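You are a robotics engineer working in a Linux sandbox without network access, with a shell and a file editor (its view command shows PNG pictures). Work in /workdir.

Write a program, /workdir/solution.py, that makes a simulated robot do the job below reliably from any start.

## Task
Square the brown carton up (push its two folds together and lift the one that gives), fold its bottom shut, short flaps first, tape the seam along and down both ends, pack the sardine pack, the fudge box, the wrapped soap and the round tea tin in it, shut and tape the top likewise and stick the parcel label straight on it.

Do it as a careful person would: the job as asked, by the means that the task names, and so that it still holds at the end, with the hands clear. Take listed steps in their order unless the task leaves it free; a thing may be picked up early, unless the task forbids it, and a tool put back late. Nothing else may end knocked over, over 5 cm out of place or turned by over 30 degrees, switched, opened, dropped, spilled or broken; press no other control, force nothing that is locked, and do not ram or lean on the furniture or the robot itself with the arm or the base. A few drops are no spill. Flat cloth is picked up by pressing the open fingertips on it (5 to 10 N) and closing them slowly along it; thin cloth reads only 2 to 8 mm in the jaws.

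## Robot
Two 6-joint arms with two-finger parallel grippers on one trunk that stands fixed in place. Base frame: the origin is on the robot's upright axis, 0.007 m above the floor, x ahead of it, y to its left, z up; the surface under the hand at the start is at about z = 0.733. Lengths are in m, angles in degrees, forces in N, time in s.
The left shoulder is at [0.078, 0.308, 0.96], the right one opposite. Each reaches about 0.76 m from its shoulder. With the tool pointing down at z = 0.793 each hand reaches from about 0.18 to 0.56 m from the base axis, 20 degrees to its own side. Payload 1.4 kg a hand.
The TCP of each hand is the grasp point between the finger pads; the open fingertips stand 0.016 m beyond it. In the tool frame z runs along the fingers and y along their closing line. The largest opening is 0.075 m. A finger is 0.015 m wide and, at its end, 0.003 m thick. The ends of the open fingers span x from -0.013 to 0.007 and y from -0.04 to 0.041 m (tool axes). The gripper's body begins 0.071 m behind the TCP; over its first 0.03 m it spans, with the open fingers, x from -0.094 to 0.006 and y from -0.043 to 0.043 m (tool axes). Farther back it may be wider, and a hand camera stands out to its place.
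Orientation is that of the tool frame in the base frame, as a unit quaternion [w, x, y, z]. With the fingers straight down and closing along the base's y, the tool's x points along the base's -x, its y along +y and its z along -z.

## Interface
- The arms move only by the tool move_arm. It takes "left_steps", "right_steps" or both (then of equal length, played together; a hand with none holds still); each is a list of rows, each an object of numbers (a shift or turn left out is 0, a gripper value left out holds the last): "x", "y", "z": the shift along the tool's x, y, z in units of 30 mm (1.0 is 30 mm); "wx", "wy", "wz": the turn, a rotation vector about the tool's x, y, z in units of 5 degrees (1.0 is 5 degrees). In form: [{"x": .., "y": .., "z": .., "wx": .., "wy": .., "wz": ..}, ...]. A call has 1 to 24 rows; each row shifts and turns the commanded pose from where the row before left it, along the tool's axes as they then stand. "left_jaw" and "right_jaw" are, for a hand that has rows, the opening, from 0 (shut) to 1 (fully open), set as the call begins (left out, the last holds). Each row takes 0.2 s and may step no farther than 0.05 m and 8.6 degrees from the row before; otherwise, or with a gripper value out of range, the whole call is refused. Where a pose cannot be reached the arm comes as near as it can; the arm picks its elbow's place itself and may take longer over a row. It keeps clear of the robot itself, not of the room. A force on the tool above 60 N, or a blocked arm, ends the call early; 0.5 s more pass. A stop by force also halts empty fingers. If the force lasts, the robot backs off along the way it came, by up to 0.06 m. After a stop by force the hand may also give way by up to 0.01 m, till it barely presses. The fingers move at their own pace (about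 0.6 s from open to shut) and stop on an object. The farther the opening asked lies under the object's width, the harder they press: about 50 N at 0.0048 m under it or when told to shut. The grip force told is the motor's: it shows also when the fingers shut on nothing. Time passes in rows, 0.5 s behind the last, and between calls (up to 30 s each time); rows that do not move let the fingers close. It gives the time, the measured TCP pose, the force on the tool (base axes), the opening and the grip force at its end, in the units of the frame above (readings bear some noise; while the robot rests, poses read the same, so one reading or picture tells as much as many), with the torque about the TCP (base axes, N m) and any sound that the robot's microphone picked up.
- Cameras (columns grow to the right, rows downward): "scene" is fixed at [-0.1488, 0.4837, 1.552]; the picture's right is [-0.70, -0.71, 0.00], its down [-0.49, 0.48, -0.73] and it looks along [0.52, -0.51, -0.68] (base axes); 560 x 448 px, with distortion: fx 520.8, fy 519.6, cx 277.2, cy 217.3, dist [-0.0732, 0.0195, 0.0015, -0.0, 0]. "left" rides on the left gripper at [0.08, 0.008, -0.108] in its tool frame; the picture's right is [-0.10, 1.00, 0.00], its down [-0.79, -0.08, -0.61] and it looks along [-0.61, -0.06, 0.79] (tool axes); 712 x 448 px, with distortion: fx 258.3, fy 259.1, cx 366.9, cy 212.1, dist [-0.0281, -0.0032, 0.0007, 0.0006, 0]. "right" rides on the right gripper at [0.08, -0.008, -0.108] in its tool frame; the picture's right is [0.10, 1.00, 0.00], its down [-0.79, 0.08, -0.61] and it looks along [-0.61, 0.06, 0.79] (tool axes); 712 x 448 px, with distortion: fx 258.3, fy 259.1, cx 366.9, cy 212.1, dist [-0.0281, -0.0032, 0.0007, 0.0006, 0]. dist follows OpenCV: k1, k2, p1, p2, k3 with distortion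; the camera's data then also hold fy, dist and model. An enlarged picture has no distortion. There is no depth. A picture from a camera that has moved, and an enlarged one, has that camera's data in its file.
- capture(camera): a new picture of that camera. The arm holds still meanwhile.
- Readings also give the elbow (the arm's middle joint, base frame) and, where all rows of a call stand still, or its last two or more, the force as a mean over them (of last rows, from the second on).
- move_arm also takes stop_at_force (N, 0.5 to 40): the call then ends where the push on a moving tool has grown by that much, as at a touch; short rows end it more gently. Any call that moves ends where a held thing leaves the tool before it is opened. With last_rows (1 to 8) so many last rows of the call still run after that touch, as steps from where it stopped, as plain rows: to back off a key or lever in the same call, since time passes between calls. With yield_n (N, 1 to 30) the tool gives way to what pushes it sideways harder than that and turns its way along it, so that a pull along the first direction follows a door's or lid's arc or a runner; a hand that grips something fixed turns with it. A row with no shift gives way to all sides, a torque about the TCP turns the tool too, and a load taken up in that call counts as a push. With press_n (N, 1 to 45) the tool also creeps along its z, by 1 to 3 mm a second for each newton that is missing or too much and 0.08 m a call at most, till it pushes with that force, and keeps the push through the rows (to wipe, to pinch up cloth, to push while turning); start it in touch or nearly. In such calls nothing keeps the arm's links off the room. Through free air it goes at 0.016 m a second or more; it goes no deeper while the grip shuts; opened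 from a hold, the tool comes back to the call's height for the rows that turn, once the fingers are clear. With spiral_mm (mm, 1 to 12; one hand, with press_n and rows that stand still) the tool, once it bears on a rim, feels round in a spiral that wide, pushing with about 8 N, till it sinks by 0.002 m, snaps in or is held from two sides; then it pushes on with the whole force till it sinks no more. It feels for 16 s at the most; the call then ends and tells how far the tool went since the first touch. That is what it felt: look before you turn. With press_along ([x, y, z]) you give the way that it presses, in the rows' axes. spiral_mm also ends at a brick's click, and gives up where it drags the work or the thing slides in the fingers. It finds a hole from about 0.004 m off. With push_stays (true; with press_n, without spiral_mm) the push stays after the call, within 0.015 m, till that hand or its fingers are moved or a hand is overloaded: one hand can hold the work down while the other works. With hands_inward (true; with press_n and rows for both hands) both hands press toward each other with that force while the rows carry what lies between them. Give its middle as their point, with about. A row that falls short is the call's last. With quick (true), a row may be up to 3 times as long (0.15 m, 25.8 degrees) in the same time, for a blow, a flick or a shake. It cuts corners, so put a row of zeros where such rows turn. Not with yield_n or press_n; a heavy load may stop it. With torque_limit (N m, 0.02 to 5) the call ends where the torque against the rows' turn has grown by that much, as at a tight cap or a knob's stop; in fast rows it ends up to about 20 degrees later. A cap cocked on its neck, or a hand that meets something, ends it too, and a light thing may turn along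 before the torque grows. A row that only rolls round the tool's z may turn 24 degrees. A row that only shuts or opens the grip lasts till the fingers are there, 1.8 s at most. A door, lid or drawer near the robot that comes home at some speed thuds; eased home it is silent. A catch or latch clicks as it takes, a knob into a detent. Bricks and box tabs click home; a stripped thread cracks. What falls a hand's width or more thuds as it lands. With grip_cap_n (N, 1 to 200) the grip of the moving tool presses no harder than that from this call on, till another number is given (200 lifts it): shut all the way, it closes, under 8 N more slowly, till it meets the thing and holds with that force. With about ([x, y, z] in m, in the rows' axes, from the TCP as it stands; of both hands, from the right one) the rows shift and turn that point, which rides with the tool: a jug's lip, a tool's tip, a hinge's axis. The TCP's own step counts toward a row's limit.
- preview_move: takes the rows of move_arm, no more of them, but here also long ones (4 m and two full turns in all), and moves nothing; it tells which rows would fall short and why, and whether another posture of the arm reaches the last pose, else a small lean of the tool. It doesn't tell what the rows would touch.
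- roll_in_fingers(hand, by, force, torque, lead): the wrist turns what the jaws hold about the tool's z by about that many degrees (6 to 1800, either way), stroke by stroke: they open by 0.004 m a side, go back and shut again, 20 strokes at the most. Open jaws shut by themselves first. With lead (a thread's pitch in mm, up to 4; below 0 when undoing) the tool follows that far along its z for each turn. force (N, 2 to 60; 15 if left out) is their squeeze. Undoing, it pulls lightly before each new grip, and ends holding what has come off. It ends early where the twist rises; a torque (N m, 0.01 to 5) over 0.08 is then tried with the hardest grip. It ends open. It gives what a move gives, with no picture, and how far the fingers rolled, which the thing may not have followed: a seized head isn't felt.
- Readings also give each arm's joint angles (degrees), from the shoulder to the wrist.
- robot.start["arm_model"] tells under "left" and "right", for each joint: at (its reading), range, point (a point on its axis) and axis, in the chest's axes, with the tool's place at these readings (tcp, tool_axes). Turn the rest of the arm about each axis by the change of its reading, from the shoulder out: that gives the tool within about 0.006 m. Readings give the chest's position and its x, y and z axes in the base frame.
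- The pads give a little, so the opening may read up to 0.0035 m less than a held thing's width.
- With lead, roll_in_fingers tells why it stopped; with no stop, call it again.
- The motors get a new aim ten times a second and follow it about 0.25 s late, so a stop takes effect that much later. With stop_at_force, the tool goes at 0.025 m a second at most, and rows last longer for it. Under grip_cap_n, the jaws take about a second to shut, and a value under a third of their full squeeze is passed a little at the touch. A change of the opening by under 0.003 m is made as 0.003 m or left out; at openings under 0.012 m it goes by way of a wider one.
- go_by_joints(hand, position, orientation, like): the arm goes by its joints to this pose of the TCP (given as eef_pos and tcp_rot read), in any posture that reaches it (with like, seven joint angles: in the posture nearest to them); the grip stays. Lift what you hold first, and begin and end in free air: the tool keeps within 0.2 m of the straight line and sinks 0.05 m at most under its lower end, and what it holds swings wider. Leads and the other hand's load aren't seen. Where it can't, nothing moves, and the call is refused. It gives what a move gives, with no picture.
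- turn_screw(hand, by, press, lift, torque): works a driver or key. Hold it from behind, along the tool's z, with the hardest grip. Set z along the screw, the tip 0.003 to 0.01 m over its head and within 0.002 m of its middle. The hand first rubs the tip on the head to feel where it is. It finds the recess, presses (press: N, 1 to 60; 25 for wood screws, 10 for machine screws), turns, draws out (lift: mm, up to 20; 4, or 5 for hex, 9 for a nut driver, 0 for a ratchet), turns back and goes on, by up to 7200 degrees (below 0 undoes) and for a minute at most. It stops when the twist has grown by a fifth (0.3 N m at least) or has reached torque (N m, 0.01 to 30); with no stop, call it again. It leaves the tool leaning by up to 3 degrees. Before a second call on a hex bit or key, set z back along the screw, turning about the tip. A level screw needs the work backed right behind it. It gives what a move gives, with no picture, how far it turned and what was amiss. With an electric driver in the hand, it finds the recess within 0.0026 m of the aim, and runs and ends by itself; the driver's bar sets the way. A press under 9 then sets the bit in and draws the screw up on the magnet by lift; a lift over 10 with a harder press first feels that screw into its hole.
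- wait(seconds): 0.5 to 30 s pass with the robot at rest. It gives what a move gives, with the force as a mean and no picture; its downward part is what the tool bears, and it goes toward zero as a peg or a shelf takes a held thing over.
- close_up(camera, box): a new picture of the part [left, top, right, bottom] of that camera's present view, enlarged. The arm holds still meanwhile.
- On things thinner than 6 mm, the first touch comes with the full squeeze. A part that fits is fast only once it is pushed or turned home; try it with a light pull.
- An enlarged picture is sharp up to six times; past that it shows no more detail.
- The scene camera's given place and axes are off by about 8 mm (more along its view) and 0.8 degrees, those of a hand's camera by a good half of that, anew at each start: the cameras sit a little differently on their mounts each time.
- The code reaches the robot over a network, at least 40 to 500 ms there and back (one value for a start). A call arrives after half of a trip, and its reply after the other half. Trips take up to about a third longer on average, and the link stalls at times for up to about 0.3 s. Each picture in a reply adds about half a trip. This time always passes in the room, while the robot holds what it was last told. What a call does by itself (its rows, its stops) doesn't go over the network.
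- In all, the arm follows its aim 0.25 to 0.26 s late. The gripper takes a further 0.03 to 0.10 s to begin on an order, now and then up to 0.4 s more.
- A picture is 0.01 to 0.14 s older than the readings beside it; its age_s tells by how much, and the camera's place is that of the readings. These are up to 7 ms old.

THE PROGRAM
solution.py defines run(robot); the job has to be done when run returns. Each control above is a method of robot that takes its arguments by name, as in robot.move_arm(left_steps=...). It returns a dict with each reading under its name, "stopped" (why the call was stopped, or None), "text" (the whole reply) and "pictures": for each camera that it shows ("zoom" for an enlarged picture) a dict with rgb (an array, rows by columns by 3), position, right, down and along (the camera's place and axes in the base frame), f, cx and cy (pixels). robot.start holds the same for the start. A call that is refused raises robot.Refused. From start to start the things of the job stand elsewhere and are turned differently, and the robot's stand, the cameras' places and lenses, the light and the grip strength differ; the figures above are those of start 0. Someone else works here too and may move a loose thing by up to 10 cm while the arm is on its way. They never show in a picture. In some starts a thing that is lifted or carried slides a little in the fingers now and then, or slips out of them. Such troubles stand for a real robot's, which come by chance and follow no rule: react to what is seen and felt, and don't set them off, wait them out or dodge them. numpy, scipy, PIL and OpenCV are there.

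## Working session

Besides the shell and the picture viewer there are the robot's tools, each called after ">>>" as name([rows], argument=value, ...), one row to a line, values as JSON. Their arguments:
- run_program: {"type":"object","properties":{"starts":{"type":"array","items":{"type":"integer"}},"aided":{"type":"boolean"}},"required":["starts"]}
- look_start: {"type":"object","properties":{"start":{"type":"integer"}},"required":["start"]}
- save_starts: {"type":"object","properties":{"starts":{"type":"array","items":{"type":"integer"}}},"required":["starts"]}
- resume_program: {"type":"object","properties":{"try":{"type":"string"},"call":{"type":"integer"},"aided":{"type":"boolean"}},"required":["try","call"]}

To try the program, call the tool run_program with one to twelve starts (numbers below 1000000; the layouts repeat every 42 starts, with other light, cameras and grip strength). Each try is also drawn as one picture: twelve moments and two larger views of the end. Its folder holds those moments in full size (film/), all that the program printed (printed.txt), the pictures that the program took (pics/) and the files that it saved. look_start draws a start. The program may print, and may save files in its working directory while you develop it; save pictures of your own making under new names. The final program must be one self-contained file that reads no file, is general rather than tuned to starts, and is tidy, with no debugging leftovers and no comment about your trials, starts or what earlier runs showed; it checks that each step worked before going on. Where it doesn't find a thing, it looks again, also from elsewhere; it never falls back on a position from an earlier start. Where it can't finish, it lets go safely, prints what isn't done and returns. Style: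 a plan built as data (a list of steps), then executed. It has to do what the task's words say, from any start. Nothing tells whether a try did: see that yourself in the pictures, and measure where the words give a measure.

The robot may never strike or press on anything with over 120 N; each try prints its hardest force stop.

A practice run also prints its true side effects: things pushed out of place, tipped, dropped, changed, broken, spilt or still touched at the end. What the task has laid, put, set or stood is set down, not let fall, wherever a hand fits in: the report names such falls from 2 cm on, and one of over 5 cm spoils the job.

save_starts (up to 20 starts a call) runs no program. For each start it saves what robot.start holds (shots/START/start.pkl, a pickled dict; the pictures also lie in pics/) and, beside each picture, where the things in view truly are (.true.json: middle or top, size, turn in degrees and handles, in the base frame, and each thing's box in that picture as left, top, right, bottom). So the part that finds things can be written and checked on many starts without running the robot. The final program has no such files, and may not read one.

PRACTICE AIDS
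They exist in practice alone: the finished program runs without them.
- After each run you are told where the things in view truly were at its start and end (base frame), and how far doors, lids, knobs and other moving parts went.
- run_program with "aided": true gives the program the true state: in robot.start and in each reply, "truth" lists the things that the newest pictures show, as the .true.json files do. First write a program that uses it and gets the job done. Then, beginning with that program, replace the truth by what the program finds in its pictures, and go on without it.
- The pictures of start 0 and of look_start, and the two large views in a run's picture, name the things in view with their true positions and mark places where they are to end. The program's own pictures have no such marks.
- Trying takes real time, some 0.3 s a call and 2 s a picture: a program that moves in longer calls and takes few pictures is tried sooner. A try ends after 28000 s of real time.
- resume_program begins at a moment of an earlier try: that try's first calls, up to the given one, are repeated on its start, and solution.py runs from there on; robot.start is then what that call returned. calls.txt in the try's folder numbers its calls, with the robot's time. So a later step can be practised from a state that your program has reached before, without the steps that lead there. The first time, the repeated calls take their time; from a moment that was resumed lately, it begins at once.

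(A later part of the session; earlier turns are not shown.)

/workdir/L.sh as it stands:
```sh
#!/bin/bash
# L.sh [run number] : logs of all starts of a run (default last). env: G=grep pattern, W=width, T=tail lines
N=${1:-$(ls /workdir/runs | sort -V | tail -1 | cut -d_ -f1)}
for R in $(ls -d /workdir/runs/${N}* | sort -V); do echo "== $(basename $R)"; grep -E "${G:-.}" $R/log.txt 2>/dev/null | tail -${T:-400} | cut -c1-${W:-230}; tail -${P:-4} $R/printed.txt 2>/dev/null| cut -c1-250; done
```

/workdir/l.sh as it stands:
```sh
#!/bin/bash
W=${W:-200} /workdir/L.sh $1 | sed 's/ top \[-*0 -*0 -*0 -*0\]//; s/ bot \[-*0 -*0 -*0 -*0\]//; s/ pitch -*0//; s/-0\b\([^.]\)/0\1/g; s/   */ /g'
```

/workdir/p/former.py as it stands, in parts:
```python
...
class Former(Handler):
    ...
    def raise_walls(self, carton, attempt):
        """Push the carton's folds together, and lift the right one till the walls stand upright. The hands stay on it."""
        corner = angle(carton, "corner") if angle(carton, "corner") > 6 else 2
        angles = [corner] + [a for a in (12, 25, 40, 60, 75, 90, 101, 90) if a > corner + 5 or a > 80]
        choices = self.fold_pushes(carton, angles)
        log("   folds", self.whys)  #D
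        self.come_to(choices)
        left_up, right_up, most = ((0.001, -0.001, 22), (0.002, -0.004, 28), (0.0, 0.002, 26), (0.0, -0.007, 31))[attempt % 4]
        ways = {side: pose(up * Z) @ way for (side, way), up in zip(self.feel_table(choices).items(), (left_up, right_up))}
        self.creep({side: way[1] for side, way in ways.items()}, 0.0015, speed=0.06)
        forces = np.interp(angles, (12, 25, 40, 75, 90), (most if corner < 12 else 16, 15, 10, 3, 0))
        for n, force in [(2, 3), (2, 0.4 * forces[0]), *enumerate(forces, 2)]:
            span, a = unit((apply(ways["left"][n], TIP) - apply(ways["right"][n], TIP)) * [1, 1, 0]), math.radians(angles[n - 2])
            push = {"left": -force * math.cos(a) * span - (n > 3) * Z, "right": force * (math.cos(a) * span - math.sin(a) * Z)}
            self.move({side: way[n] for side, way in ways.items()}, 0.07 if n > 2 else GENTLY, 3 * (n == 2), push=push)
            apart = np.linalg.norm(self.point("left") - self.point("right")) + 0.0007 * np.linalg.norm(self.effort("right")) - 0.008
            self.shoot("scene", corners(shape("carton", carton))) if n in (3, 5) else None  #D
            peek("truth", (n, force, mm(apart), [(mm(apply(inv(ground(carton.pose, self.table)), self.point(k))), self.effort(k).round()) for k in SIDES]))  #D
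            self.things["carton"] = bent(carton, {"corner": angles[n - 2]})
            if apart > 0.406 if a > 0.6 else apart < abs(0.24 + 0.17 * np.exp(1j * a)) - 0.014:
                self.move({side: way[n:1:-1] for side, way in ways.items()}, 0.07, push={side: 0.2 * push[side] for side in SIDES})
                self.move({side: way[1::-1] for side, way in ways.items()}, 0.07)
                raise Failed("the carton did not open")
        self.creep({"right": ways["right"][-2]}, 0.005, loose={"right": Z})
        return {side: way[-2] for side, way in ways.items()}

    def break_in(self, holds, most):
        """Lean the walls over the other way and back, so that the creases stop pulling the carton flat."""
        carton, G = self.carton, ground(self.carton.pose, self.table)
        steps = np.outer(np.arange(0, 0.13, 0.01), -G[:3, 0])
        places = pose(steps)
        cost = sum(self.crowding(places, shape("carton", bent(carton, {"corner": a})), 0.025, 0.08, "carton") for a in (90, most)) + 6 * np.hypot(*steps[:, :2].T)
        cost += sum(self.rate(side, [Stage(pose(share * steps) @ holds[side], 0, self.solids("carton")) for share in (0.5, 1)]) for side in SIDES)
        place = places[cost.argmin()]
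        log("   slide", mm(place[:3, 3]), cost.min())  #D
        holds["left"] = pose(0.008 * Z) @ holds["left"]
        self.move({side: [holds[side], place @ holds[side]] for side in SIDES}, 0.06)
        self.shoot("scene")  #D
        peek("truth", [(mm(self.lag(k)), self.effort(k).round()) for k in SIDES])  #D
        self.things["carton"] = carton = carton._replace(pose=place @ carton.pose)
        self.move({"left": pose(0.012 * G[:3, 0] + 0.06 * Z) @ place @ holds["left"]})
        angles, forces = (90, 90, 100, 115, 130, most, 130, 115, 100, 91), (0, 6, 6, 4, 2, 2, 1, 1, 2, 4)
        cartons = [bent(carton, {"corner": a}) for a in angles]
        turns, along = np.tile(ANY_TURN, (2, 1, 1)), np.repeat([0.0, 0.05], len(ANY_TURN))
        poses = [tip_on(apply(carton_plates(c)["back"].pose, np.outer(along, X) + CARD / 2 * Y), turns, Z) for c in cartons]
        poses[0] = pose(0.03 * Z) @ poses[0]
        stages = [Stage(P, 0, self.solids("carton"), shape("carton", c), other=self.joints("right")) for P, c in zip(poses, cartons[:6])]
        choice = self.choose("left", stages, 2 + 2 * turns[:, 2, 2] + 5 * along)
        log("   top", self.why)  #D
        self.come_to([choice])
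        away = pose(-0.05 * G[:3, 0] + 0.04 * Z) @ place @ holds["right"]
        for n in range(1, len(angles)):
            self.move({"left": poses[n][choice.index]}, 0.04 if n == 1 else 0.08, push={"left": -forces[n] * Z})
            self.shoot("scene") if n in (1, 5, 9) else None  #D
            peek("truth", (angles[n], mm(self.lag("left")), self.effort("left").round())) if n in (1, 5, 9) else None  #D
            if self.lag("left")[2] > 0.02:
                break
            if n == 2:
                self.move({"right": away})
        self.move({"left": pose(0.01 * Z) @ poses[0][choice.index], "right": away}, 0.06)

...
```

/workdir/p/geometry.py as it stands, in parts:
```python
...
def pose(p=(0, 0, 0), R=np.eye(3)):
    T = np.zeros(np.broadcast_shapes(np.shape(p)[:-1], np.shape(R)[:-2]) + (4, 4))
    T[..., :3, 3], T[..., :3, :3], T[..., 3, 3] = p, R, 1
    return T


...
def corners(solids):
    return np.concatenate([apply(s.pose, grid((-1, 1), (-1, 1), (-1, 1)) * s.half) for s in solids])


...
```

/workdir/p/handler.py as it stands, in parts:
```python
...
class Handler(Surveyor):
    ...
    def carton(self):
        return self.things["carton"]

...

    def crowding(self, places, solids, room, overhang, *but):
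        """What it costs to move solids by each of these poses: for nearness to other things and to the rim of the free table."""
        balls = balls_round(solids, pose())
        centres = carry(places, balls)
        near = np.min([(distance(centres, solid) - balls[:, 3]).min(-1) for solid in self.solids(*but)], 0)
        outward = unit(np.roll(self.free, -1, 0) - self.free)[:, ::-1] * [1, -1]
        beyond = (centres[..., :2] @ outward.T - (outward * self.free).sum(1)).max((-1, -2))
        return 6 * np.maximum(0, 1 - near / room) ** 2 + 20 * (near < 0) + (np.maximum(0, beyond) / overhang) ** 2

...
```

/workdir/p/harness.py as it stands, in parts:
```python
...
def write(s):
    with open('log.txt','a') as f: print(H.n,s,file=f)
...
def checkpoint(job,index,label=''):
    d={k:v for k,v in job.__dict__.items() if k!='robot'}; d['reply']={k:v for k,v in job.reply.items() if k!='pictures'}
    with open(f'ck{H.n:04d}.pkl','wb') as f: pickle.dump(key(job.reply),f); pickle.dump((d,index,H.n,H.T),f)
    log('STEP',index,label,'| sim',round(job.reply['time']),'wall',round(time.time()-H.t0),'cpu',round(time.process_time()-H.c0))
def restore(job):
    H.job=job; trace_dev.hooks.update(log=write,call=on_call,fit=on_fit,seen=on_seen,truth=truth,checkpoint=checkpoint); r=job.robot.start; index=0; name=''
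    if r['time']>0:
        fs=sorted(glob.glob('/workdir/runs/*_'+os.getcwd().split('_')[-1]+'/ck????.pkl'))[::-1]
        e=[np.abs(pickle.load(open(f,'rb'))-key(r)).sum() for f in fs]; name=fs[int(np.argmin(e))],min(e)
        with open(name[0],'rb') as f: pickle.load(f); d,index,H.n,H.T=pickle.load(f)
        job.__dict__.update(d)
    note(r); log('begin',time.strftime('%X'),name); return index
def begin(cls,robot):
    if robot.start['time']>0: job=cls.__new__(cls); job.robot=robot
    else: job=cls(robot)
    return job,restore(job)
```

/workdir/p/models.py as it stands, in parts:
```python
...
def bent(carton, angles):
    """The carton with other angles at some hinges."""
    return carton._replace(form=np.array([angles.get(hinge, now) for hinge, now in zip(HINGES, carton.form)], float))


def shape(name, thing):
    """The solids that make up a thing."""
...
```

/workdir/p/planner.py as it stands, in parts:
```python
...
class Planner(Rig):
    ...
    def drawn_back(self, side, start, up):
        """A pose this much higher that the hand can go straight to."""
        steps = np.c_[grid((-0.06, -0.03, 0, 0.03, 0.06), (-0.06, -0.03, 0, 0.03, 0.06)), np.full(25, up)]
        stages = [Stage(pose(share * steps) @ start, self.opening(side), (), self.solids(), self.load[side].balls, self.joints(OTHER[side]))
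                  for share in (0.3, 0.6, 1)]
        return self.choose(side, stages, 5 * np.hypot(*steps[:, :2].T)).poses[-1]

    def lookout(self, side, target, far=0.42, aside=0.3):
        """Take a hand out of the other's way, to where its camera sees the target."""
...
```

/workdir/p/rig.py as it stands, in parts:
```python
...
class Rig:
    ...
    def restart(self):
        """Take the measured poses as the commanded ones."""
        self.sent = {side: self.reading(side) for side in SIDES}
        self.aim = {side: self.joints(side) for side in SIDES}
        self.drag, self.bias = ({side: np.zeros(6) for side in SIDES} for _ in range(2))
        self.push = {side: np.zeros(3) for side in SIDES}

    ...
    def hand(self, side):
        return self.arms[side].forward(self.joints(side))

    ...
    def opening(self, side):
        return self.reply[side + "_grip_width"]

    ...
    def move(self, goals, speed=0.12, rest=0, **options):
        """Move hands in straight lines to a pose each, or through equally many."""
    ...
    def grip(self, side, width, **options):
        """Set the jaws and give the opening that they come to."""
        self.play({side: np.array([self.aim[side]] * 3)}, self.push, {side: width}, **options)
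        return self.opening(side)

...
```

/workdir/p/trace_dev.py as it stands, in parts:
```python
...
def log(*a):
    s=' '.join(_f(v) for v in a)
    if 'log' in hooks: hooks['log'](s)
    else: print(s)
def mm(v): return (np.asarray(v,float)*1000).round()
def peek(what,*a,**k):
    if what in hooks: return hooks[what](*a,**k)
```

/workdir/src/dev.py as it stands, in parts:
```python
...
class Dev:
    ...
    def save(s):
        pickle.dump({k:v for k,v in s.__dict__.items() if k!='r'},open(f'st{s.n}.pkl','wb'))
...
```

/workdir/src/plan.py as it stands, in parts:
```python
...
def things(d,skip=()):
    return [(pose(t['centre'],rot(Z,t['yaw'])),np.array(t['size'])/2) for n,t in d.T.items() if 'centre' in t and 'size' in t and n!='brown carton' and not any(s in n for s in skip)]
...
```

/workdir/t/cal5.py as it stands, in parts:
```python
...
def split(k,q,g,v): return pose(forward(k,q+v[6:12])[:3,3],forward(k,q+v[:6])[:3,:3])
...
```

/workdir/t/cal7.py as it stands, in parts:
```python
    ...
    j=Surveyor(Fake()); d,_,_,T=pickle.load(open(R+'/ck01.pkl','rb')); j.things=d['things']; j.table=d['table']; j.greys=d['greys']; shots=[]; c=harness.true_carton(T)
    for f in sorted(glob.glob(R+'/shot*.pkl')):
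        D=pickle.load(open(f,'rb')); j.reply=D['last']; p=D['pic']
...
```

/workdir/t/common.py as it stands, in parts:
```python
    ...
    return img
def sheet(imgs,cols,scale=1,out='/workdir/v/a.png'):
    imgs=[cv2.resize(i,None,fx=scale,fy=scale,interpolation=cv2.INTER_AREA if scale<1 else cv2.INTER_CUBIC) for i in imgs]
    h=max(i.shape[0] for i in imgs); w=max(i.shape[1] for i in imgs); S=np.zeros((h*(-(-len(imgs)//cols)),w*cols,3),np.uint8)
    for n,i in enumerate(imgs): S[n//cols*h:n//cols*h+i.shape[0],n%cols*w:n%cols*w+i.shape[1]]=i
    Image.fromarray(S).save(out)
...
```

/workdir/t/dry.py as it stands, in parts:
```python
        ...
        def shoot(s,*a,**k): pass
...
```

>>> resume_program(try="052_start9", call=46, aided=true)

```text
start 9: the program ran to its end; ended at 135 s after 41 calls; force stops 0; side effects: none; picture: runs/055_start9/film.png
truly, at the start (base frame, m): brown carton middle [0.442, -0.023, 0.742], turned -98.0 degrees; sardine pack middle [0.343, 0.222, 0.754], turned -174.0 degrees; brown carton inside top [0.398, -0.016, 0.829], turned -98.0 degrees; fudge box middle [0.32, 0.341, 0.76], turned 26.0 degrees; wrapped soap middle [0.438, 0.256, 0.755], turned -89.0 degrees; round tea tin middle [0.519, 0.308, 0.76], turned -158.0 degrees; parcel label middle [0.58, 0.167, 0.815], turned -56.0 degrees; brown carton front bottom flap middle [0.349, -0.01, 0.742], turned to 0.0 degrees (shut 90.0, open 0.0); brown carton left bottom flap middle [0.358, 0.025, 0.749], turned to 0.0 degrees (shut 90.0, open 0.0); brown carton back bottom flap middle [0.325, -0.178, 0.752], turned to 0.0 degrees (shut 90.0, open 0.0); brown carton right bottom flap middle [0.324, -0.213, 0.745], turned to -0.0 degrees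 (shut 90.0, open 0.0); brown carton left wall middle [0.447, 0.012, 0.749], turned to 2.0 degrees (shut 90.0, open 0.0); brown carton back wall middle [0.418, -0.191, 0.752], turned to 178.0 degrees (shut 90.0, open 0.0); brown carton right wall middle [0.413, -0.226, 0.745], turned to 2.0 degrees (shut 90.0, open 0.0); label feeder middle [0.601, 0.181, 0.778], turned -56.0 degrees; brown carton front top flap middle [0.535, -0.036, 0.742], turned to 0.0 degrees (shut 90.0, open 0.0)
truly, at the end (base frame, m): brown carton middle [0.418, -0.13, 0.742], turned -94.0 degrees; sardine pack middle [0.343, 0.222, 0.754], turned -174.0 degrees; brown carton inside top [0.373, -0.127, 0.829], turned -94.0 degrees; fudge box middle [0.32, 0.341, 0.76], turned 26.0 degrees; wrapped soap middle [0.438, 0.256, 0.755], turned -89.0 degrees; round tea tin middle [0.519, 0.308, 0.76], turned -158.0 degrees; parcel label middle [0.58, 0.167, 0.815], turned -56.0 degrees; brown carton back bottom flap middle [0.313, -0.272, 0.827], turned to 0.0 degrees (shut 90.0, open 0.0); brown carton right bottom flap middle [0.314, -0.319, 0.783], turned to -0.0 degrees (shut 90.0, open 0.0); brown carton back wall middle [0.407, -0.279, 0.827], turned to 151.5 degrees (shut 90.0, open 0.0); brown carton right wall middle [0.403, -0.326, 0.783], turned to 28.5 degrees (shut 90.0, open 0.0); brown carton back top flap middle [0.5, -0.286, 0.827], turned to 0.0 degrees (shut 90.0, open 0.0); brown carton right top flap middle [0.493, -0.332, 0.783], turned to -0.0 degrees (shut 90.0, open 0.0); brown carton front bottom flap middle [0.324, -0.124, 0.743], turned to 1.1 degrees (shut 90.0, open 0.0); brown carton left bottom flap middle [0.331, -0.078, 0.786], turned to 0.0 degrees (shut 90.0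, open 0.0); brown carton left wall middle [0.421, -0.084, 0.786], turned to 28.5 degrees (shut 90.0, open 0.0)
truly, parts that move: brown carton front bottom flap turns from 90 (shut) to 0 (open) degrees: 0 at the start, 0 to 1.3 on the way, 1.1 at the end; brown carton left bottom flap turns from 90 (shut) to 0 (open) degrees: 0 at the start, 0 to 0 on the way, 0 at the end; brown carton back bottom flap turns from 90 (shut) to 0 (open) degrees: 0 at the start, 0 to 0 on the way, 0 at the end; brown carton right bottom flap turns from 90 (shut) to 0 (open) degrees: -0 at the start, -0 to -0 on the way, -0 at the end; brown carton left wall turns from 90 (shut) to 0 (open) degrees: 2 at the start, 2 to 104.3 on the way, 28.5 at the end; brown carton back wall turns from 90 (shut) to 0 (open) degrees: 178 at the start, 75.7 to 178 on the way, 151.5 at the end; brown carton right wall turns from 90 (shut) to 0 (open) degrees: 2 at the start, 2 to 104.3 on the way, 28.5 at the end; brown carton front top flap turns from 90 (shut) to 0 (open) degrees: 0 at the start, 0 to 0 on the way, 0 at the end
```

```bash
cd /workdir && ./l.sh | tail -n +10
```

```text
62 (3 22 408 (([119 30 3] [-2 -20 1]) ([-282 6 35] [1 19 -2]))) TRUE [441 -23 87] yaw 82 roll 90 c 12
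63 (4 15 402 (([121 31 2] [-1 -13 -1]) ([-274 5 68] [1 12 -4]))) TRUE [441 -23 88] yaw 82 roll 90 c 23
65 (5 10 391 (([123 31 1] [-1 -8 -1]) ([-258 5 99] [1 7 -3]))) TRUE [441 -23 87] yaw 82 roll 90 c 35
66 (6 6 368 (([124 31 1] [0 -4 -1]) ([-218 4 140] [1 5 -4]))) TRUE [441 -23 87] yaw 82 roll 90 c 54
67 (7 3 339 (([126 31 0] [0 -2 -2]) ([-175 4 164] [1 4 -3]))) TRUE [440 -23 88] yaw 82 roll 90 c 71
68 (8 0 292 (([126 31 0] [0 -1 -2]) ([-113 1 171] [2 1 -6]))) TRUE [440 -24 89] yaw 82 roll 90 pitch 1 c 93
69 (9 0 264 (([126 31 0] [0 -1 -2]) ([-81 -2 168] [0 -1 -5]))) TRUE [440 -24 89] yaw 83 roll 90 pitch 1 c 104
70 (10 0 292 (([126 31 1] [0 -1 -2]) ([-111 -4 173] [1 1 -7]))) TRUE [440 -24 89] yaw 83 roll 90 pitch 1 c 94
73 slide [-17 -119 0] 0.848
75 (([-19 -109 9] [8 -39 -37]) ([45 10 2] [-1 -1 -1])) TRUE [435 -25 88] yaw 79 roll 90 c 34 bot [0 0 0 1]
76 top (left 0.31 margin 21 lack [0 0 0 0 0 0] q [-49 41 -30 50 7 -92])
81 (90 [17 -23 44] [-1 1 1]) TRUE [418 -130 87] yaw 86 roll 90 c 28 bot [0 0 0 1]
87 seen carton 0.79/0.79 461 [416 -133 89] yaw 86 roll 90 pitch 1 c 30 top [1 0 6 3] bot [-1 0 7 4] ERR [-1 -3 2] -0.1 [1 1 0 6 3 -1 0 7 2]
87 FAILED the carton sank back
```

```bash
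cd /workdir && sed -i 's/holds\["left"\] = pose(0.008 \* Z)/holds["left"] = pose(0.028 * Z)/' p/former.py
```

```text
(no output)
```

>>> resume_program(try="052_start9", call=46, aided=true)

```text
start 9: the program ran to its end; ended at 108 s after 22 calls; force stops 0; side effects: none; picture: runs/056_start9/film.png
truly, at the start (base frame, m): brown carton middle [0.442, -0.023, 0.742], turned -98.0 degrees; sardine pack middle [0.343, 0.222, 0.754], turned -174.0 degrees; brown carton inside top [0.398, -0.016, 0.829], turned -98.0 degrees; fudge box middle [0.32, 0.341, 0.76], turned 26.0 degrees; wrapped soap middle [0.438, 0.256, 0.755], turned -89.0 degrees; round tea tin middle [0.519, 0.308, 0.76], turned -158.0 degrees; parcel label middle [0.58, 0.167, 0.815], turned -56.0 degrees; brown carton front bottom flap middle [0.349, -0.01, 0.742], turned to 0.0 degrees (shut 90.0, open 0.0); brown carton left bottom flap middle [0.358, 0.025, 0.749], turned to 0.0 degrees (shut 90.0, open 0.0); brown carton back bottom flap middle [0.325, -0.178, 0.752], turned to 0.0 degrees (shut 90.0, open 0.0); brown carton right bottom flap middle [0.324, -0.213, 0.745], turned to -0.0 degrees (shut 90.0, open 0.0); brown carton left wall middle [0.447, 0.012, 0.749], turned to 2.0 degrees (shut 90.0, open 0.0); brown carton back wall middle [0.418, -0.191, 0.752], turned to 178.0 degrees (shut 90.0, open 0.0); brown carton right wall middle [0.413, -0.226, 0.745], turned to 2.0 degrees (shut 90.0, open 0.0); label feeder middle [0.601, 0.181, 0.778], turned -56.0 degrees; brown carton front top flap middle [0.535, -0.036, 0.742], turned to 0.0 degrees (shut 90.0, open 0.0)
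truly, at the end (base frame, m): sardine pack middle [0.343, 0.222, 0.754], turned -174.0 degrees; brown carton inside top [0.395, -0.015, 0.829], turned -98.0 degrees; fudge box middle [0.32, 0.341, 0.76], turned 26.0 degrees; wrapped soap middle [0.438, 0.256, 0.755], turned -89.0 degrees; round tea tin middle [0.519, 0.308, 0.76], turned -158.0 degrees; parcel label middle [0.58, 0.167, 0.815], turned -56.0 degrees; brown carton left wall middle [0.444, 0.013, 0.749], turned to 2.0 degrees (shut 90.0, open 0.0); brown carton right wall middle [0.409, -0.225, 0.745], turned to 2.0 degrees (shut 90.0, open 0.0); brown carton left bottom flap middle [0.355, 0.026, 0.749], turned to 0.0 degrees (shut 90.0, open 0.0); brown carton right bottom flap middle [0.32, -0.211, 0.745], turned to -0.1 degrees (shut 90.0, open 0.0); brown carton back wall middle [0.415, -0.19, 0.752], turned to 178.0 degrees (shut 90.0, open 0.0); brown carton front bottom flap middle [0.346, -0.008, 0.742], turned to 0.0 degrees (shut 90.0, open 0.0); brown carton left top flap middle [0.533, 0.0, 0.749], turned to 0.0 degrees (shut 90.0, open 0.0); brown carton back top flap middle [0.507, -0.203, 0.752], turned to 0.0 degrees (shut 90.0, open 0.0); brown carton back bottom flap middle [0.322, -0.176, 0.752], turned to 0.0 degrees (shut 90.0, open 0.0); label feeder middle [0.601, 0.181, 0.778], turned -56.0 degrees
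truly, parts that move: brown carton front bottom flap turns from 90 (shut) to 0 (open) degrees: 0 at the start, 0 to 0 on the way, 0 at the end; brown carton left bottom flap turns from 90 (shut) to 0 (open) degrees: 0 at the start, 0 to 0 on the way, 0 at the end; brown carton back bottom flap turns from 90 (shut) to 0 (open) degrees: 0 at the start, 0 to 0 on the way, 0 at the end; brown carton right bottom flap turns from 90 (shut) to 0 (open) degrees: -0 at the start, -0.1 to -0 on the way, -0.1 at the end; brown carton left wall turns from 90 (shut) to 0 (open) degrees: 2 at the start, 2 to 2 on the way, 2 at the end; brown carton back wall turns from 90 (shut) to 0 (open) degrees: 178 at the start, 178 to 178 on the way, 178 at the end; brown carton right wall turns from 90 (shut) to 0 (open) degrees: 2 at the start, 2 to 2 on the way, 2 at the end; brown carton front top flap turns from 90 (shut) to 0 (open) degrees: 0 at the start, 0 to 0 on the way, 0 at the end
```

```bash
cd /workdir && ./l.sh | tail -n +17
```

```text
(no output)
```

```bash
cd /workdir && ./l.sh | tail -n +3
```

```text
46 friction ([0.473 0.891 1.05 1.24 1.46 1.21] [0.501 0.887 1.01 1.16 1.23 1.16])
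49 seen carton 0.82/0.82 498 [441 -23 89] yaw 82 roll 90 c 2 top [-1 -1 8 0] bot [-1 -1 4 -1] ERR [0 -1 2] -0.1 [0 -1 -1 8 0 -1 -1 4 -1]
49 folds (((left 1.12 margin 27 lack [0 0.2 0.2 0.2 0.2 0.2 0.2 0.2 0.2 0.2 0.2 0] q [-10 35 25 10 -35 -34]) [25 40 -90 33]) ((right 0.05 margin 21 lack [0 0 0 0 0 0 0 0 0 0 0 0] q [-23 39 13 47 39
55 table felt (([3 -4 3] [0 0 -2]) ([0 2 3] [0 0 -3]))
59 (2 3 407 (([124 34 1] [-1 -2 1]) ([-289 5 4] [0 2 0]))) TRUE [441 -23 88] yaw 82 roll 90 c 2
60 (2 8.8 407 (([121 34 2] [-1 -8 0]) ([-288 3 6] [0 7 0]))) TRUE [442 -23 88] yaw 83 roll 90 c 2
61 (2 22 409 (([118 33 4] [-2 -19 2]) ([-285 5 7] [1 19 1]))) TRUE [442 -23 88] yaw 83 roll 90 c 2
63 (3 22 410 (([119 32 4] [-2 -19 1]) ([-283 4 31] [1 19 -2]))) TRUE [444 -17 96] yaw 82 roll 90 pitch -4 c 2
64 (4 15 410 (([121 37 1] [-1 -13 0]) ([-281 0 60] [0 13 -3]))) TRUE [443 -9 103] yaw 84 roll 90 pitch -8 c 2
66 (5 10 410 (([125 36 1] [0 -8 -2]) ([-273 -5 90] [0 11 -3]))) TRUE [446 1 111] yaw 84 roll 90 pitch -12 c 2
68 FAILED the carton did not open
```

```bash
cd /workdir && python3 - <<'E'
f=open('p/former.py').read()
f=f.replace('''left_up, right_up, most = ((0.001, -0.001, 22), (0.002, -0.004, 28), (0.0, 0.002, 26), (0.0, -0.007, 31))[attempt % 4]''','''left_up, right_up, most = ((0.001, 0.001, 25), (0.0, -0.001, 29), (0.001, 0.003, 27), (0.002, -0.004, 31))[attempt % 4]''')
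f=f.replace('- (n > 3) * Z, "right"','- 2 * (force > 3) * Z, "right"')
f=f.replace('''            self.shoot("scene", corners(shape("carton", carton))) if n in (3, 5) else None  #D
''','')
f=f.replace('''for k in SIDES]))  #D
            self.things["carton"] = bent(carton, {"corner": angles''','''for k in SIDES])) if force == 3 or n in (5, 10) else None  #D
            self.things["carton"] = bent(carton, {"corner": angles''')
f=f.replace('''        self.shoot("scene")  #D
        peek("truth", [(mm(self.lag(k))''','''        peek("truth", [(mm(self.lag(k))''').replace('''            self.shoot("scene") if n in (1, 5, 9) else None  #D
''','')
open('p/former.py','w').write(f)
h=open('p/handler.py').read()
h=h.replace('''    def crowding(self''','''    def back_off(self):
        """After a mishap: let go of the carton, if a hand has it, and take both hands away."""
        self.restart()
        for side in SIDES:
            try:
                if not self.load[side].weight and 0.001 < self.opening(side) < 0.03:
                    self.grip(side, 0.04)
                self.move({side: self.drawn_back(side, self.hand(side), 0.05)}, 0.08)
            except Failed as failure:
                print(f"While backing off: {failure}.")
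        for side in SIDES + SIDES[:1]:
            try:
                self.lookout(side, self.carton.pose[:3, 3] if "carton" in self.things else np.array([0.45, -0.2, self.table]))
            except Failed as failure:
                print(f"While backing off: {failure}.")

    def crowding(self''')
open('p/handler.py','w').write(h)
E
cat > solution.py <<'E'
import os; os.environ['OPENBLAS_NUM_THREADS']='1'
import sys; sys.path.insert(0,'/workdir/p')
from taper import *
import harness
PLAN=[('calibrate',2),('square',4),('stand_up',1),('set_handy',2),('fold_short',2,'bottom'),('fold_long',1,'bottom')]
def run(robot):
    j,i=harness.begin(Taper,robot)
    for k,(name,tries,*a) in enumerate(PLAN):
        if k<i: continue
        for attempt in range(tries):
            try: getattr(j,name)(attempt,*a); harness.checkpoint(j,k+1,name); break
            except Failed as e:
                log('FAILED',name,e)
                if attempt==tries-1: return
                j.back_off()
E
```

```text
(no output)
```

>>> resume_program(try="052_start9", call=46, aided=true)

```text
start 9: the program ran to its end; ended at 461 s after 247 calls; force stops 0; side effects: gift carton back bottom is still touched; gift carton left bottom is still touched; picture: runs/057_start9/film.png
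truly, at the start (base frame, m): brown carton middle [0.442, -0.023, 0.742], turned -98.0 degrees; sardine pack middle [0.343, 0.222, 0.754], turned -174.0 degrees; brown carton inside top [0.398, -0.016, 0.829], turned -98.0 degrees; fudge box middle [0.32, 0.341, 0.76], turned 26.0 degrees; wrapped soap middle [0.438, 0.256, 0.755], turned -89.0 degrees; round tea tin middle [0.519, 0.308, 0.76], turned -158.0 degrees; parcel label middle [0.58, 0.167, 0.815], turned -56.0 degrees; brown carton front bottom flap middle [0.349, -0.01, 0.742], turned to 0.0 degrees (shut 90.0, open 0.0); brown carton left bottom flap middle [0.358, 0.025, 0.749], turned to 0.0 degrees (shut 90.0, open 0.0); brown carton back bottom flap middle [0.325, -0.178, 0.752], turned to 0.0 degrees (shut 90.0, open 0.0); brown carton right bottom flap middle [0.324, -0.213, 0.745], turned to -0.0 degrees (shut 90.0, open 0.0); brown carton left wall middle [0.447, 0.012, 0.749], turned to 2.0 degrees (shut 90.0, open 0.0); brown carton back wall middle [0.418, -0.191, 0.752], turned to 178.0 degrees (shut 90.0, open 0.0); brown carton right wall middle [0.413, -0.226, 0.745], turned to 2.0 degrees (shut 90.0, open 0.0); label feeder middle [0.601, 0.181, 0.778], turned -56.0 degrees; brown carton front top flap middle [0.535, -0.036, 0.742], turned to 0.0 degrees (shut 90.0, open 0.0)
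truly, at the end (base frame, m): brown carton middle [0.467, 0.152, 0.904], turned 140.0 degrees; sardine pack middle [0.343, 0.222, 0.754], turned -174.0 degrees; brown carton inside top [0.394, 0.163, 0.968], turned 140.0 degrees; fudge box middle [0.32, 0.341, 0.76], turned 26.0 degrees; wrapped soap middle [0.438, 0.256, 0.755], turned -89.0 degrees; parcel label middle [0.58, 0.167, 0.815], turned -56.0 degrees; brown carton back bottom flap middle [0.329, 0.171, 1.047], turned to -3.3 degrees (shut 90.0, open 0.0); brown carton left bottom flap middle [0.468, 0.141, 1.087], turned to -5.2 degrees (shut 90.0, open 0.0); brown carton back wall middle [0.331, 0.093, 0.995], turned to 84.5 degrees (shut 90.0, open 0.0); brown carton left wall middle [0.466, 0.067, 1.036], turned to 95.5 degrees (shut 90.0, open 0.0); brown carton back top flap middle [0.331, 0.014, 0.945], turned to -0.7 degrees (shut 90.0, open 0.0); brown carton left top flap middle [0.466, -0.008, 0.987], turned to 0.7 degrees (shut 90.0, open 0.0); brown carton front bottom flap middle [0.468, 0.231, 0.955], turned to -1.4 degrees (shut 90.0, open 0.0); brown carton right bottom flap middle [0.335, 0.25, 0.916], turned to 7.0 degrees (shut 90.0, open 0.0); brown carton front top flap middle [0.466, 0.073, 0.854], turned to 1.3 degrees (shut 90.0, open 0.0); brown carton right top flap middle [0.333, 0.101, 0.816], turned to 1.3 degrees (shut 90.0, open 0.0)
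truly, parts that move: brown carton front bottom flap turns from 90 (shut) to 0 (open) degrees: 0 at the start, -4 to 1.4 on the way, -1.4 at the end; brown carton left bottom flap turns from 90 (shut) to 0 (open) degrees: 0 at the start, -6 to 7.6 on the way, -5.2 at the end; brown carton back bottom flap turns from 90 (shut) to 0 (open) degrees: 0 at the start, -13.8 to 0.5 on the way, -3.3 at the end; brown carton right bottom flap turns from 90 (shut) to 0 (open) degrees: -0 at the start, -0 to 20.1 on the way, 7 at the end; brown carton left wall turns from 90 (shut) to 0 (open) degrees: 2 at the start, 2 to 135 on the way, 95.5 at the end; brown carton back wall turns from 90 (shut) to 0 (open) degrees: 178 at the start, 45 to 178 on the way, 84.5 at the end; brown carton right wall turns from 90 (shut) to 0 (open) degrees: 2 at the start, 2 to 135 on the way, 95.5 at the end; brown carton front top flap turns from 90 (shut) to 0 (open) degrees: 0 at the start, 0 to 1.7 on the way, 1.3 at the end
```

```bash
cd /workdir && ./l.sh | tail -n +4
```

```text
49 folds (((left 1.12 margin 27 lack [0 0.2 0.2 0.2 0.2 0.2 0.2 0.2 0.2 0.2 0.2 0] q [-10 35 25 10 -35 -34]) [25 40 -90 33]) ((right 0.05 margin 21 lack [0 0 0 0 0 0 0 0 0 0 0 0] q [-23 39 13 47 39
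54 table felt (([3 -4 3] [0 -1 -3]) ([0 2 3] [0 0 -3]))
58 (2 3 407 (([123 31 1] [-1 -3 0]) ([-290 4 8] [0 2 1]))) TRUE [441 -23 88] yaw 82 roll 90 c 2
63 (5 10 390 (([123 32 1] [-1 -7 -2]) ([-256 3 103] [1 7 -3]))) TRUE [441 -23 88] yaw 83 roll 90 c 36
65 (7 3 338 (([126 32 1] [0 -2 -1]) ([-174 2 165] [1 3 -2]))) TRUE [441 -24 88] yaw 83 roll 90 c 72
68 (10 0 292 (([125 32 1] [0 0 0]) ([-112 -5 173] [0 1 -7]))) TRUE [441 -24 88] yaw 83 roll 90 pitch 1 c 94
71 slide [-17 -119 0] 0.847
72 (([-33 -38 7] [-2 -12 -5]) ([40 19 -6] [-1 4 -7])) TRUE [437 -95 87] yaw 75 roll 90 c 62
73 top (left 0.3 margin 21 lack [0 0 0 0 0 0] q [-49 41 -30 50 7 -92])
77 (90 [14 -16 24] [0 0 -3]) TRUE [430 -89 88] yaw 77 roll 90 c 60
83 seen carton 0.76/0.76 436 [429 -90 89] yaw 77 roll 90 c 34 top [0 -1 4 1] bot [0 -1 6 0] ERR [-1 -2 2] 0.1 [1 0 -1 4 1 0 -1 6 0]
83 FAILED square the carton sank back
91 seen carton 0.77/0.77 453 [428 -90 89] yaw 77 roll 90 c 34 top [0 -1 6 2] bot [0 0 8 3] ERR [-2 -1 1] 0.1 [0 0 -1 6 2 0 0 8 3]
91 folds (((left 0.96 margin 29 lack [0 0.1 0 0 0 0 0 0.1 0 0] q [-19 38 19 10 -33 -39]) [25 40 -90 33]) ((right 0.06 margin 20 lack [0 0 0 0 0 0 0 0 0 0] q [-31 26 11 64 38 -17]) [-5 40 90 0]))
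97 table felt (([5 -2 3] [0 0 -4]) ([3 0 3] [0 0 -3]))
101 (2 3 394 (([123 33 1] [-1 -1 -1]) ([-263 1 95] [0 2 -3]))) TRUE [429 -90 88] yaw 78 roll 90 c 34
106 (5 3 337 (([124 32 1] [-1 0 -1]) ([-170 0 165] [1 4 -8]))) TRUE [429 -90 88] yaw 78 roll 90 c 74
112 slide [-13 -59 0] 0.405
113 (([3 -30 23] [-1 -6 -1]) ([-12 11 -21] [1 7 -19])) TRUE [424 -117 87] yaw 82 roll 90 c 77
114 top (left 0.3 margin 21 lack [0 0 0 0 0 0] q [-51 40 -30 50 8 -93])
118 (90 [10 3 12] [1 1 -6]) TRUE [425 -116 87] yaw 83 roll 90 c 71
123 (145 [15 65 -68] [9 1 -15]) TRUE [432 -117 91] yaw 82 roll 95 c 96
127 (91 [10 5 10] [1 1 -5]) TRUE [425 -116 87] yaw 82 roll 90 c 71
133 seen carton 0.75/0.75 429 [424 -117 90] yaw 82 roll 90 c 37 top [0 -2 8 5] bot [2 0 9 4] ERR [0 -1 2] -0.2 [0 0 -2 8 5 2 -1 9 4]
133 FAILED square the carton sank back
141 seen carton 0.75/0.75 475 [424 -117 89] yaw 82 roll 90 c 37 top [0 -1 8 5] bot [0 0 9 6] ERR [-1 -1 1] 0 [0 0 -2 8 5 0 -1 9 6]
141 folds (((left 0.14 margin 30 lack [0 0.1 0 0 0 0 0.1 0 0] q [-22 45 6 17 -34 -37]) [15 40 -90 0]) ((right 0.23 margin 22 lack [0 0 0 0 0 0 0 0 0] q [-35 24 12 57 40 -4]) [-25 40 90 0]))
147 table felt (([5 -4 3] [0 -1 -5]) ([5 0 4] [1 2 -5]))
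151 (2 3 388 (([122 1 2] [-1 -1 -1]) ([-255 3 110] [1 3 -4]))) TRUE [425 -117 87] yaw 82 roll 90 c 39 top [0 0 0 1]
155 (4 3 332 (([122 2 1] [0 0 -1]) ([-171 3 167] [2 3 -4]))) TRUE [425 -119 88] yaw 82 roll 90 c 75 top [0 0 0 1]
156 (5 0 291 (([123 2 1] [0 1 -1]) ([-116 0 172] [3 2 -7]))) TRUE [425 -119 89] yaw 83 roll 90 pitch 1 c 94 top [0 0 0 1]
161 slide [-7 -50 0] 0.329
162 (([-9 -19 13] [-2 -3 -1]) ([17 -2 -21] [0 6 -14])) TRUE [415 -149 93] yaw 76 roll 90 pitch 3 c 85 top [0 0 0 1] bot [0 0 0 1]
163 top (left 0.4 margin 22 lack [0 0 0 0 0 0] q [-48 42 -29 41 -5 -75])
167 (90 [12 -3 7] [2 -2 -8]) TRUE [415 -142 87] yaw 76 roll 90 c 78 top [0 0 0 1] bot [0 0 0 1]
172 (148 [-1 12 -24] [3 -4 -12]) TRUE [413 -165 87] yaw 78 roll 90 c 135 top [0 0 0 1] bot [0 0 0 1]
176 (91 [8 2 2] [1 -1 -6]) TRUE [413 -166 87] yaw 78 roll 90 c 85 top [0 0 0 1] bot [0 0 0 1]
182 seen carton 0.76/0.76 354 [412 -168 89] yaw 78 roll 90 c 71 top [-1 -2 1 5] bot [2 0 9 6] ERR [-1 -1 1] -0.3 [0 -1 -2 1 4 2 0 9 5]
182 FAILED square the carton sank back
190 seen carton 0.76/0.76 343 [412 -168 88] yaw 78 roll 90 c 72 top [-1 -2 1 5] bot [2 0 9 5] ERR [-1 -2 1] -0.3 [0 -1 -2 1 4 2 -1 9 4]
190 folds (((left 0.13 margin 27 lack [0 0 0 0 0.1 0 0] q [-28 57 -17 35 -37 -26]) [5 40 -90 0]) ((right 0.17 margin 16 lack [0 0 0 0 0 0 0] q [-29 15 8 69 35 -2]) [-15 35 90 0]))
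196 table felt (([7 -5 2] [0 0 -4]) ([4 0 3] [1 2 -5]))
200 (2 3 331 (([123 2 2] [-1 0 -1]) ([-176 0 156] [1 1 -3]))) TRUE [413 -167 87] yaw 78 roll 90 c 72 top [0 0 0 1] bot [0 0 0 1]
205 (5 0 281 (([122 0 3] [-1 1 -1]) ([-123 -1 147] [1 3 -5]))) TRUE [413 -169 88] yaw 78 roll 90 c 92 top [0 0 0 1] bot [0 0 0 1]
206 slide [0 0 0] 0.00407
207 (([-5 2 -13] [-1 0 -3]) ([-1 2 -5] [2 3 -4])) TRUE [412 -184 106] yaw 77 roll 90 pitch 9 c 100 top [0 0 0 1] bot [0 0 0 1]
208 top (left 0.4 margin 23 lack [0 0 0 0 0 0] q [-49 41 -28 41 -4 -76])
212 (90 [11 -4 2] [2 -4 -9]) TRUE [414 -173 87] yaw 77 roll 90 c 90 top [0 0 0 1] bot [0 0 0 1]
217 (151 [15 22 -32] [5 -3 -12]) TRUE [414 -173 87] yaw 77 roll 90 c 135 top [0 0 0 1] bot [0 0 0 1]
221 (91 [5 3 2] [1 -1 -5]) TRUE [414 -173 87] yaw 77 roll 90 c 83 top [0 0 0 1] bot [0 0 0 1]
227 seen carton 0.74/0.74 395 [413 -172 88] yaw 77 roll 90 c 82 top [0 -1 0 5] bot [2 0 3 4] ERR [0 0 1] -0.1 [-1 0 -2 0 4 2 -1 3 3]
227 STEP 2 square | sim 358 wall 229 cpu 15
230 seen carton 0.74/0.74 401 [413 -172 88] yaw 77 roll 90 c 82 top [0 -2 0 5] bot [2 0 1 3] ERR [0 0 1] -0.1 [-1 0 -2 0 4 2 -1 1 2]
230 stand 1.74 1.47 left [410 -195] 118
237 seen carton 0.79/0.79 298 [414 -173 88] yaw 77 roll 90 c 82 top [3 0 0 5] bot [4 0 2 4] ERR [0 -1 1] -0.2 [-1 3 -1 0 4 4 0 2 3]
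244 ([447 -187 178] 3) TRUE [442 -182 167] yaw 88 roll 135 pitch -6 c 79 top [0 0 0 1] bot [0 -2 0 1]
246 ([428 -191 182] 3) TRUE [436 -178 171] yaw 104 roll 155 pitch -7 c 77 top [0 0 0 1] bot [0 -4 1 1]
248 ([410 -195 151] 3) TRUE [406 -177 136] yaw 118 roll -180 c 76 top [0 0 0 2] bot [0 -2 1 1]
250 ([410 -195 136] 3) TRUE [406 -173 137] yaw 118 roll -180 pitch -1 c 76 top [0 0 0 1] bot [0 -1 1 1]
256 seen carton 0.78/0.78 587 [408 -179 135] yaw 118 roll -180 c 77 top [-1 -1 1 2] bot [1 0 -2 1] ERR [1 -3 -1] -0.5 [1 -1 -1 1 1 1 1 -3 0]
256 STEP 3 stand_up | sim 397 wall 266 cpu 18
259 seen carton 0.77/0.77 586 [408 -179 134] yaw 118 roll -180 c 77 top [-1 -1 2 2] bot [1 0 -2 1] ERR [1 -3 -1] -0.6 [1 -1 -1 2 1 1 1 -3 0]
259 STEP 4 set_handy | sim 397 wall 268 cpu 19
262 seen carton 0.77/0.77 588 [408 -179 134] yaw 118 roll -180 c 77 top [-1 -1 2 2] bot [1 0 -2 1] ERR [1 -3 -2] -0.6 [1 -1 -1 2 1 1 1 -3 0]
262 short ((left 3.97 margin 22 lack [0 0 0 0 0 0 0 0 0 0.2 1] q [-50 13 -9 47 -8 9]) (right 1.36 margin 24 lack [0 0 0 0 0 0 0.1 0.3 0.4 0.3 0.3] q [-7 15 -15 64 11 -62]))
272 ((39 37) (([8 1 -3] [4 -6 -6]) ([-5 -5 -4] [-1 4 -5]))) TRUE [307 -163 136] yaw 153 roll -180 c 45 top [0 -1 0 1] bot [5 -6 11 -2]
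275 ((77 75) (([-2 -2 -9] [2 -5 -9]) ([-17 1 -34] [3 3 -16]))) TRUE [307 -161 135] yaw 154 roll -180 c 44 top [0 -1 0 1] bot [8 -14 20 -4]
276 FAILED fold_short a flap does not give
285 seen carton 0.14/0.14 506 [420 7 134] yaw 31 roll -180 pitch -1 c 89 top [-1 0 0 2] bot [41 5 50 1] ERR [-15 -33 -48] 60.7 [4 -2 0 0 1 46 9 43 2]
290 seen carton 0.16/0.16 474 [428 -4 133] yaw 161 roll 180 pitch -1 c 88 top [-1 -1 2 3] bot [40 2 43 -7] ERR [-29 19 -47] -155 [11 -2 0 0 1 45 7 36 -6]
293 call move_arm None (right hand out of reach, approached as far as the arm can: row 14 (row 14: joint 4 at its end (1 is at the shoulder); short by 0.007 m and 6.0 degrees)
293 FAILED fold_short a pose was out of reach
```

```bash
cd /workdir && cat > pic.py <<'E'
# pic.py run cols scale n1 n2 ... : tile shots by call number -> v/a.png
import sys,glob,pickle,numpy as np,cv2
from PIL import Image
R=sorted(glob.glob('/workdir/runs/'+(sys.argv[1] if sys.argv[1]!='-' else '')+'*'))[-1]; cols=int(sys.argv[2]); sc=float(sys.argv[3])
have=sorted(int(f.split('shot')[-1][:-4]) for f in glob.glob(R+'/shot*.pkl')); ns=[]
for a in sys.argv[4:]:
    if ':' in a: lo,hi=map(int,a.split(':')); ns+=[n for n in have if lo<=n<=hi]
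    else: ns.append(max(n for n in have if n<=int(a)))
ims=[]
for n in ns:
    im=pickle.load(open(R+'/shot%03d.pkl'%n,'rb'))['pic']['rgb'].copy(); im=cv2.resize(im,(int(im.shape[1]*448*sc/im.shape[0]),int(448*sc)),interpolation=cv2.INTER_AREA); cv2.putText(im,str(n),(5,20),0,.6,(255,255,0),2); ims.append(im)
rows=[np.hstack(ims[i:i+cols]) for i in range(0,len(ims),cols)]; w=max(r.shape[1] for r in rows)
Image.fromarray(np.vstack([np.pad(r,((0,0),(0,w-r.shape[1]),(0,0))) for r in rows])).save('/workdir/v/a.png'); print(ns)
E
python3 pic.py 057 3 0.8 262 272 275
```

```text
[262, 272, 275]
```

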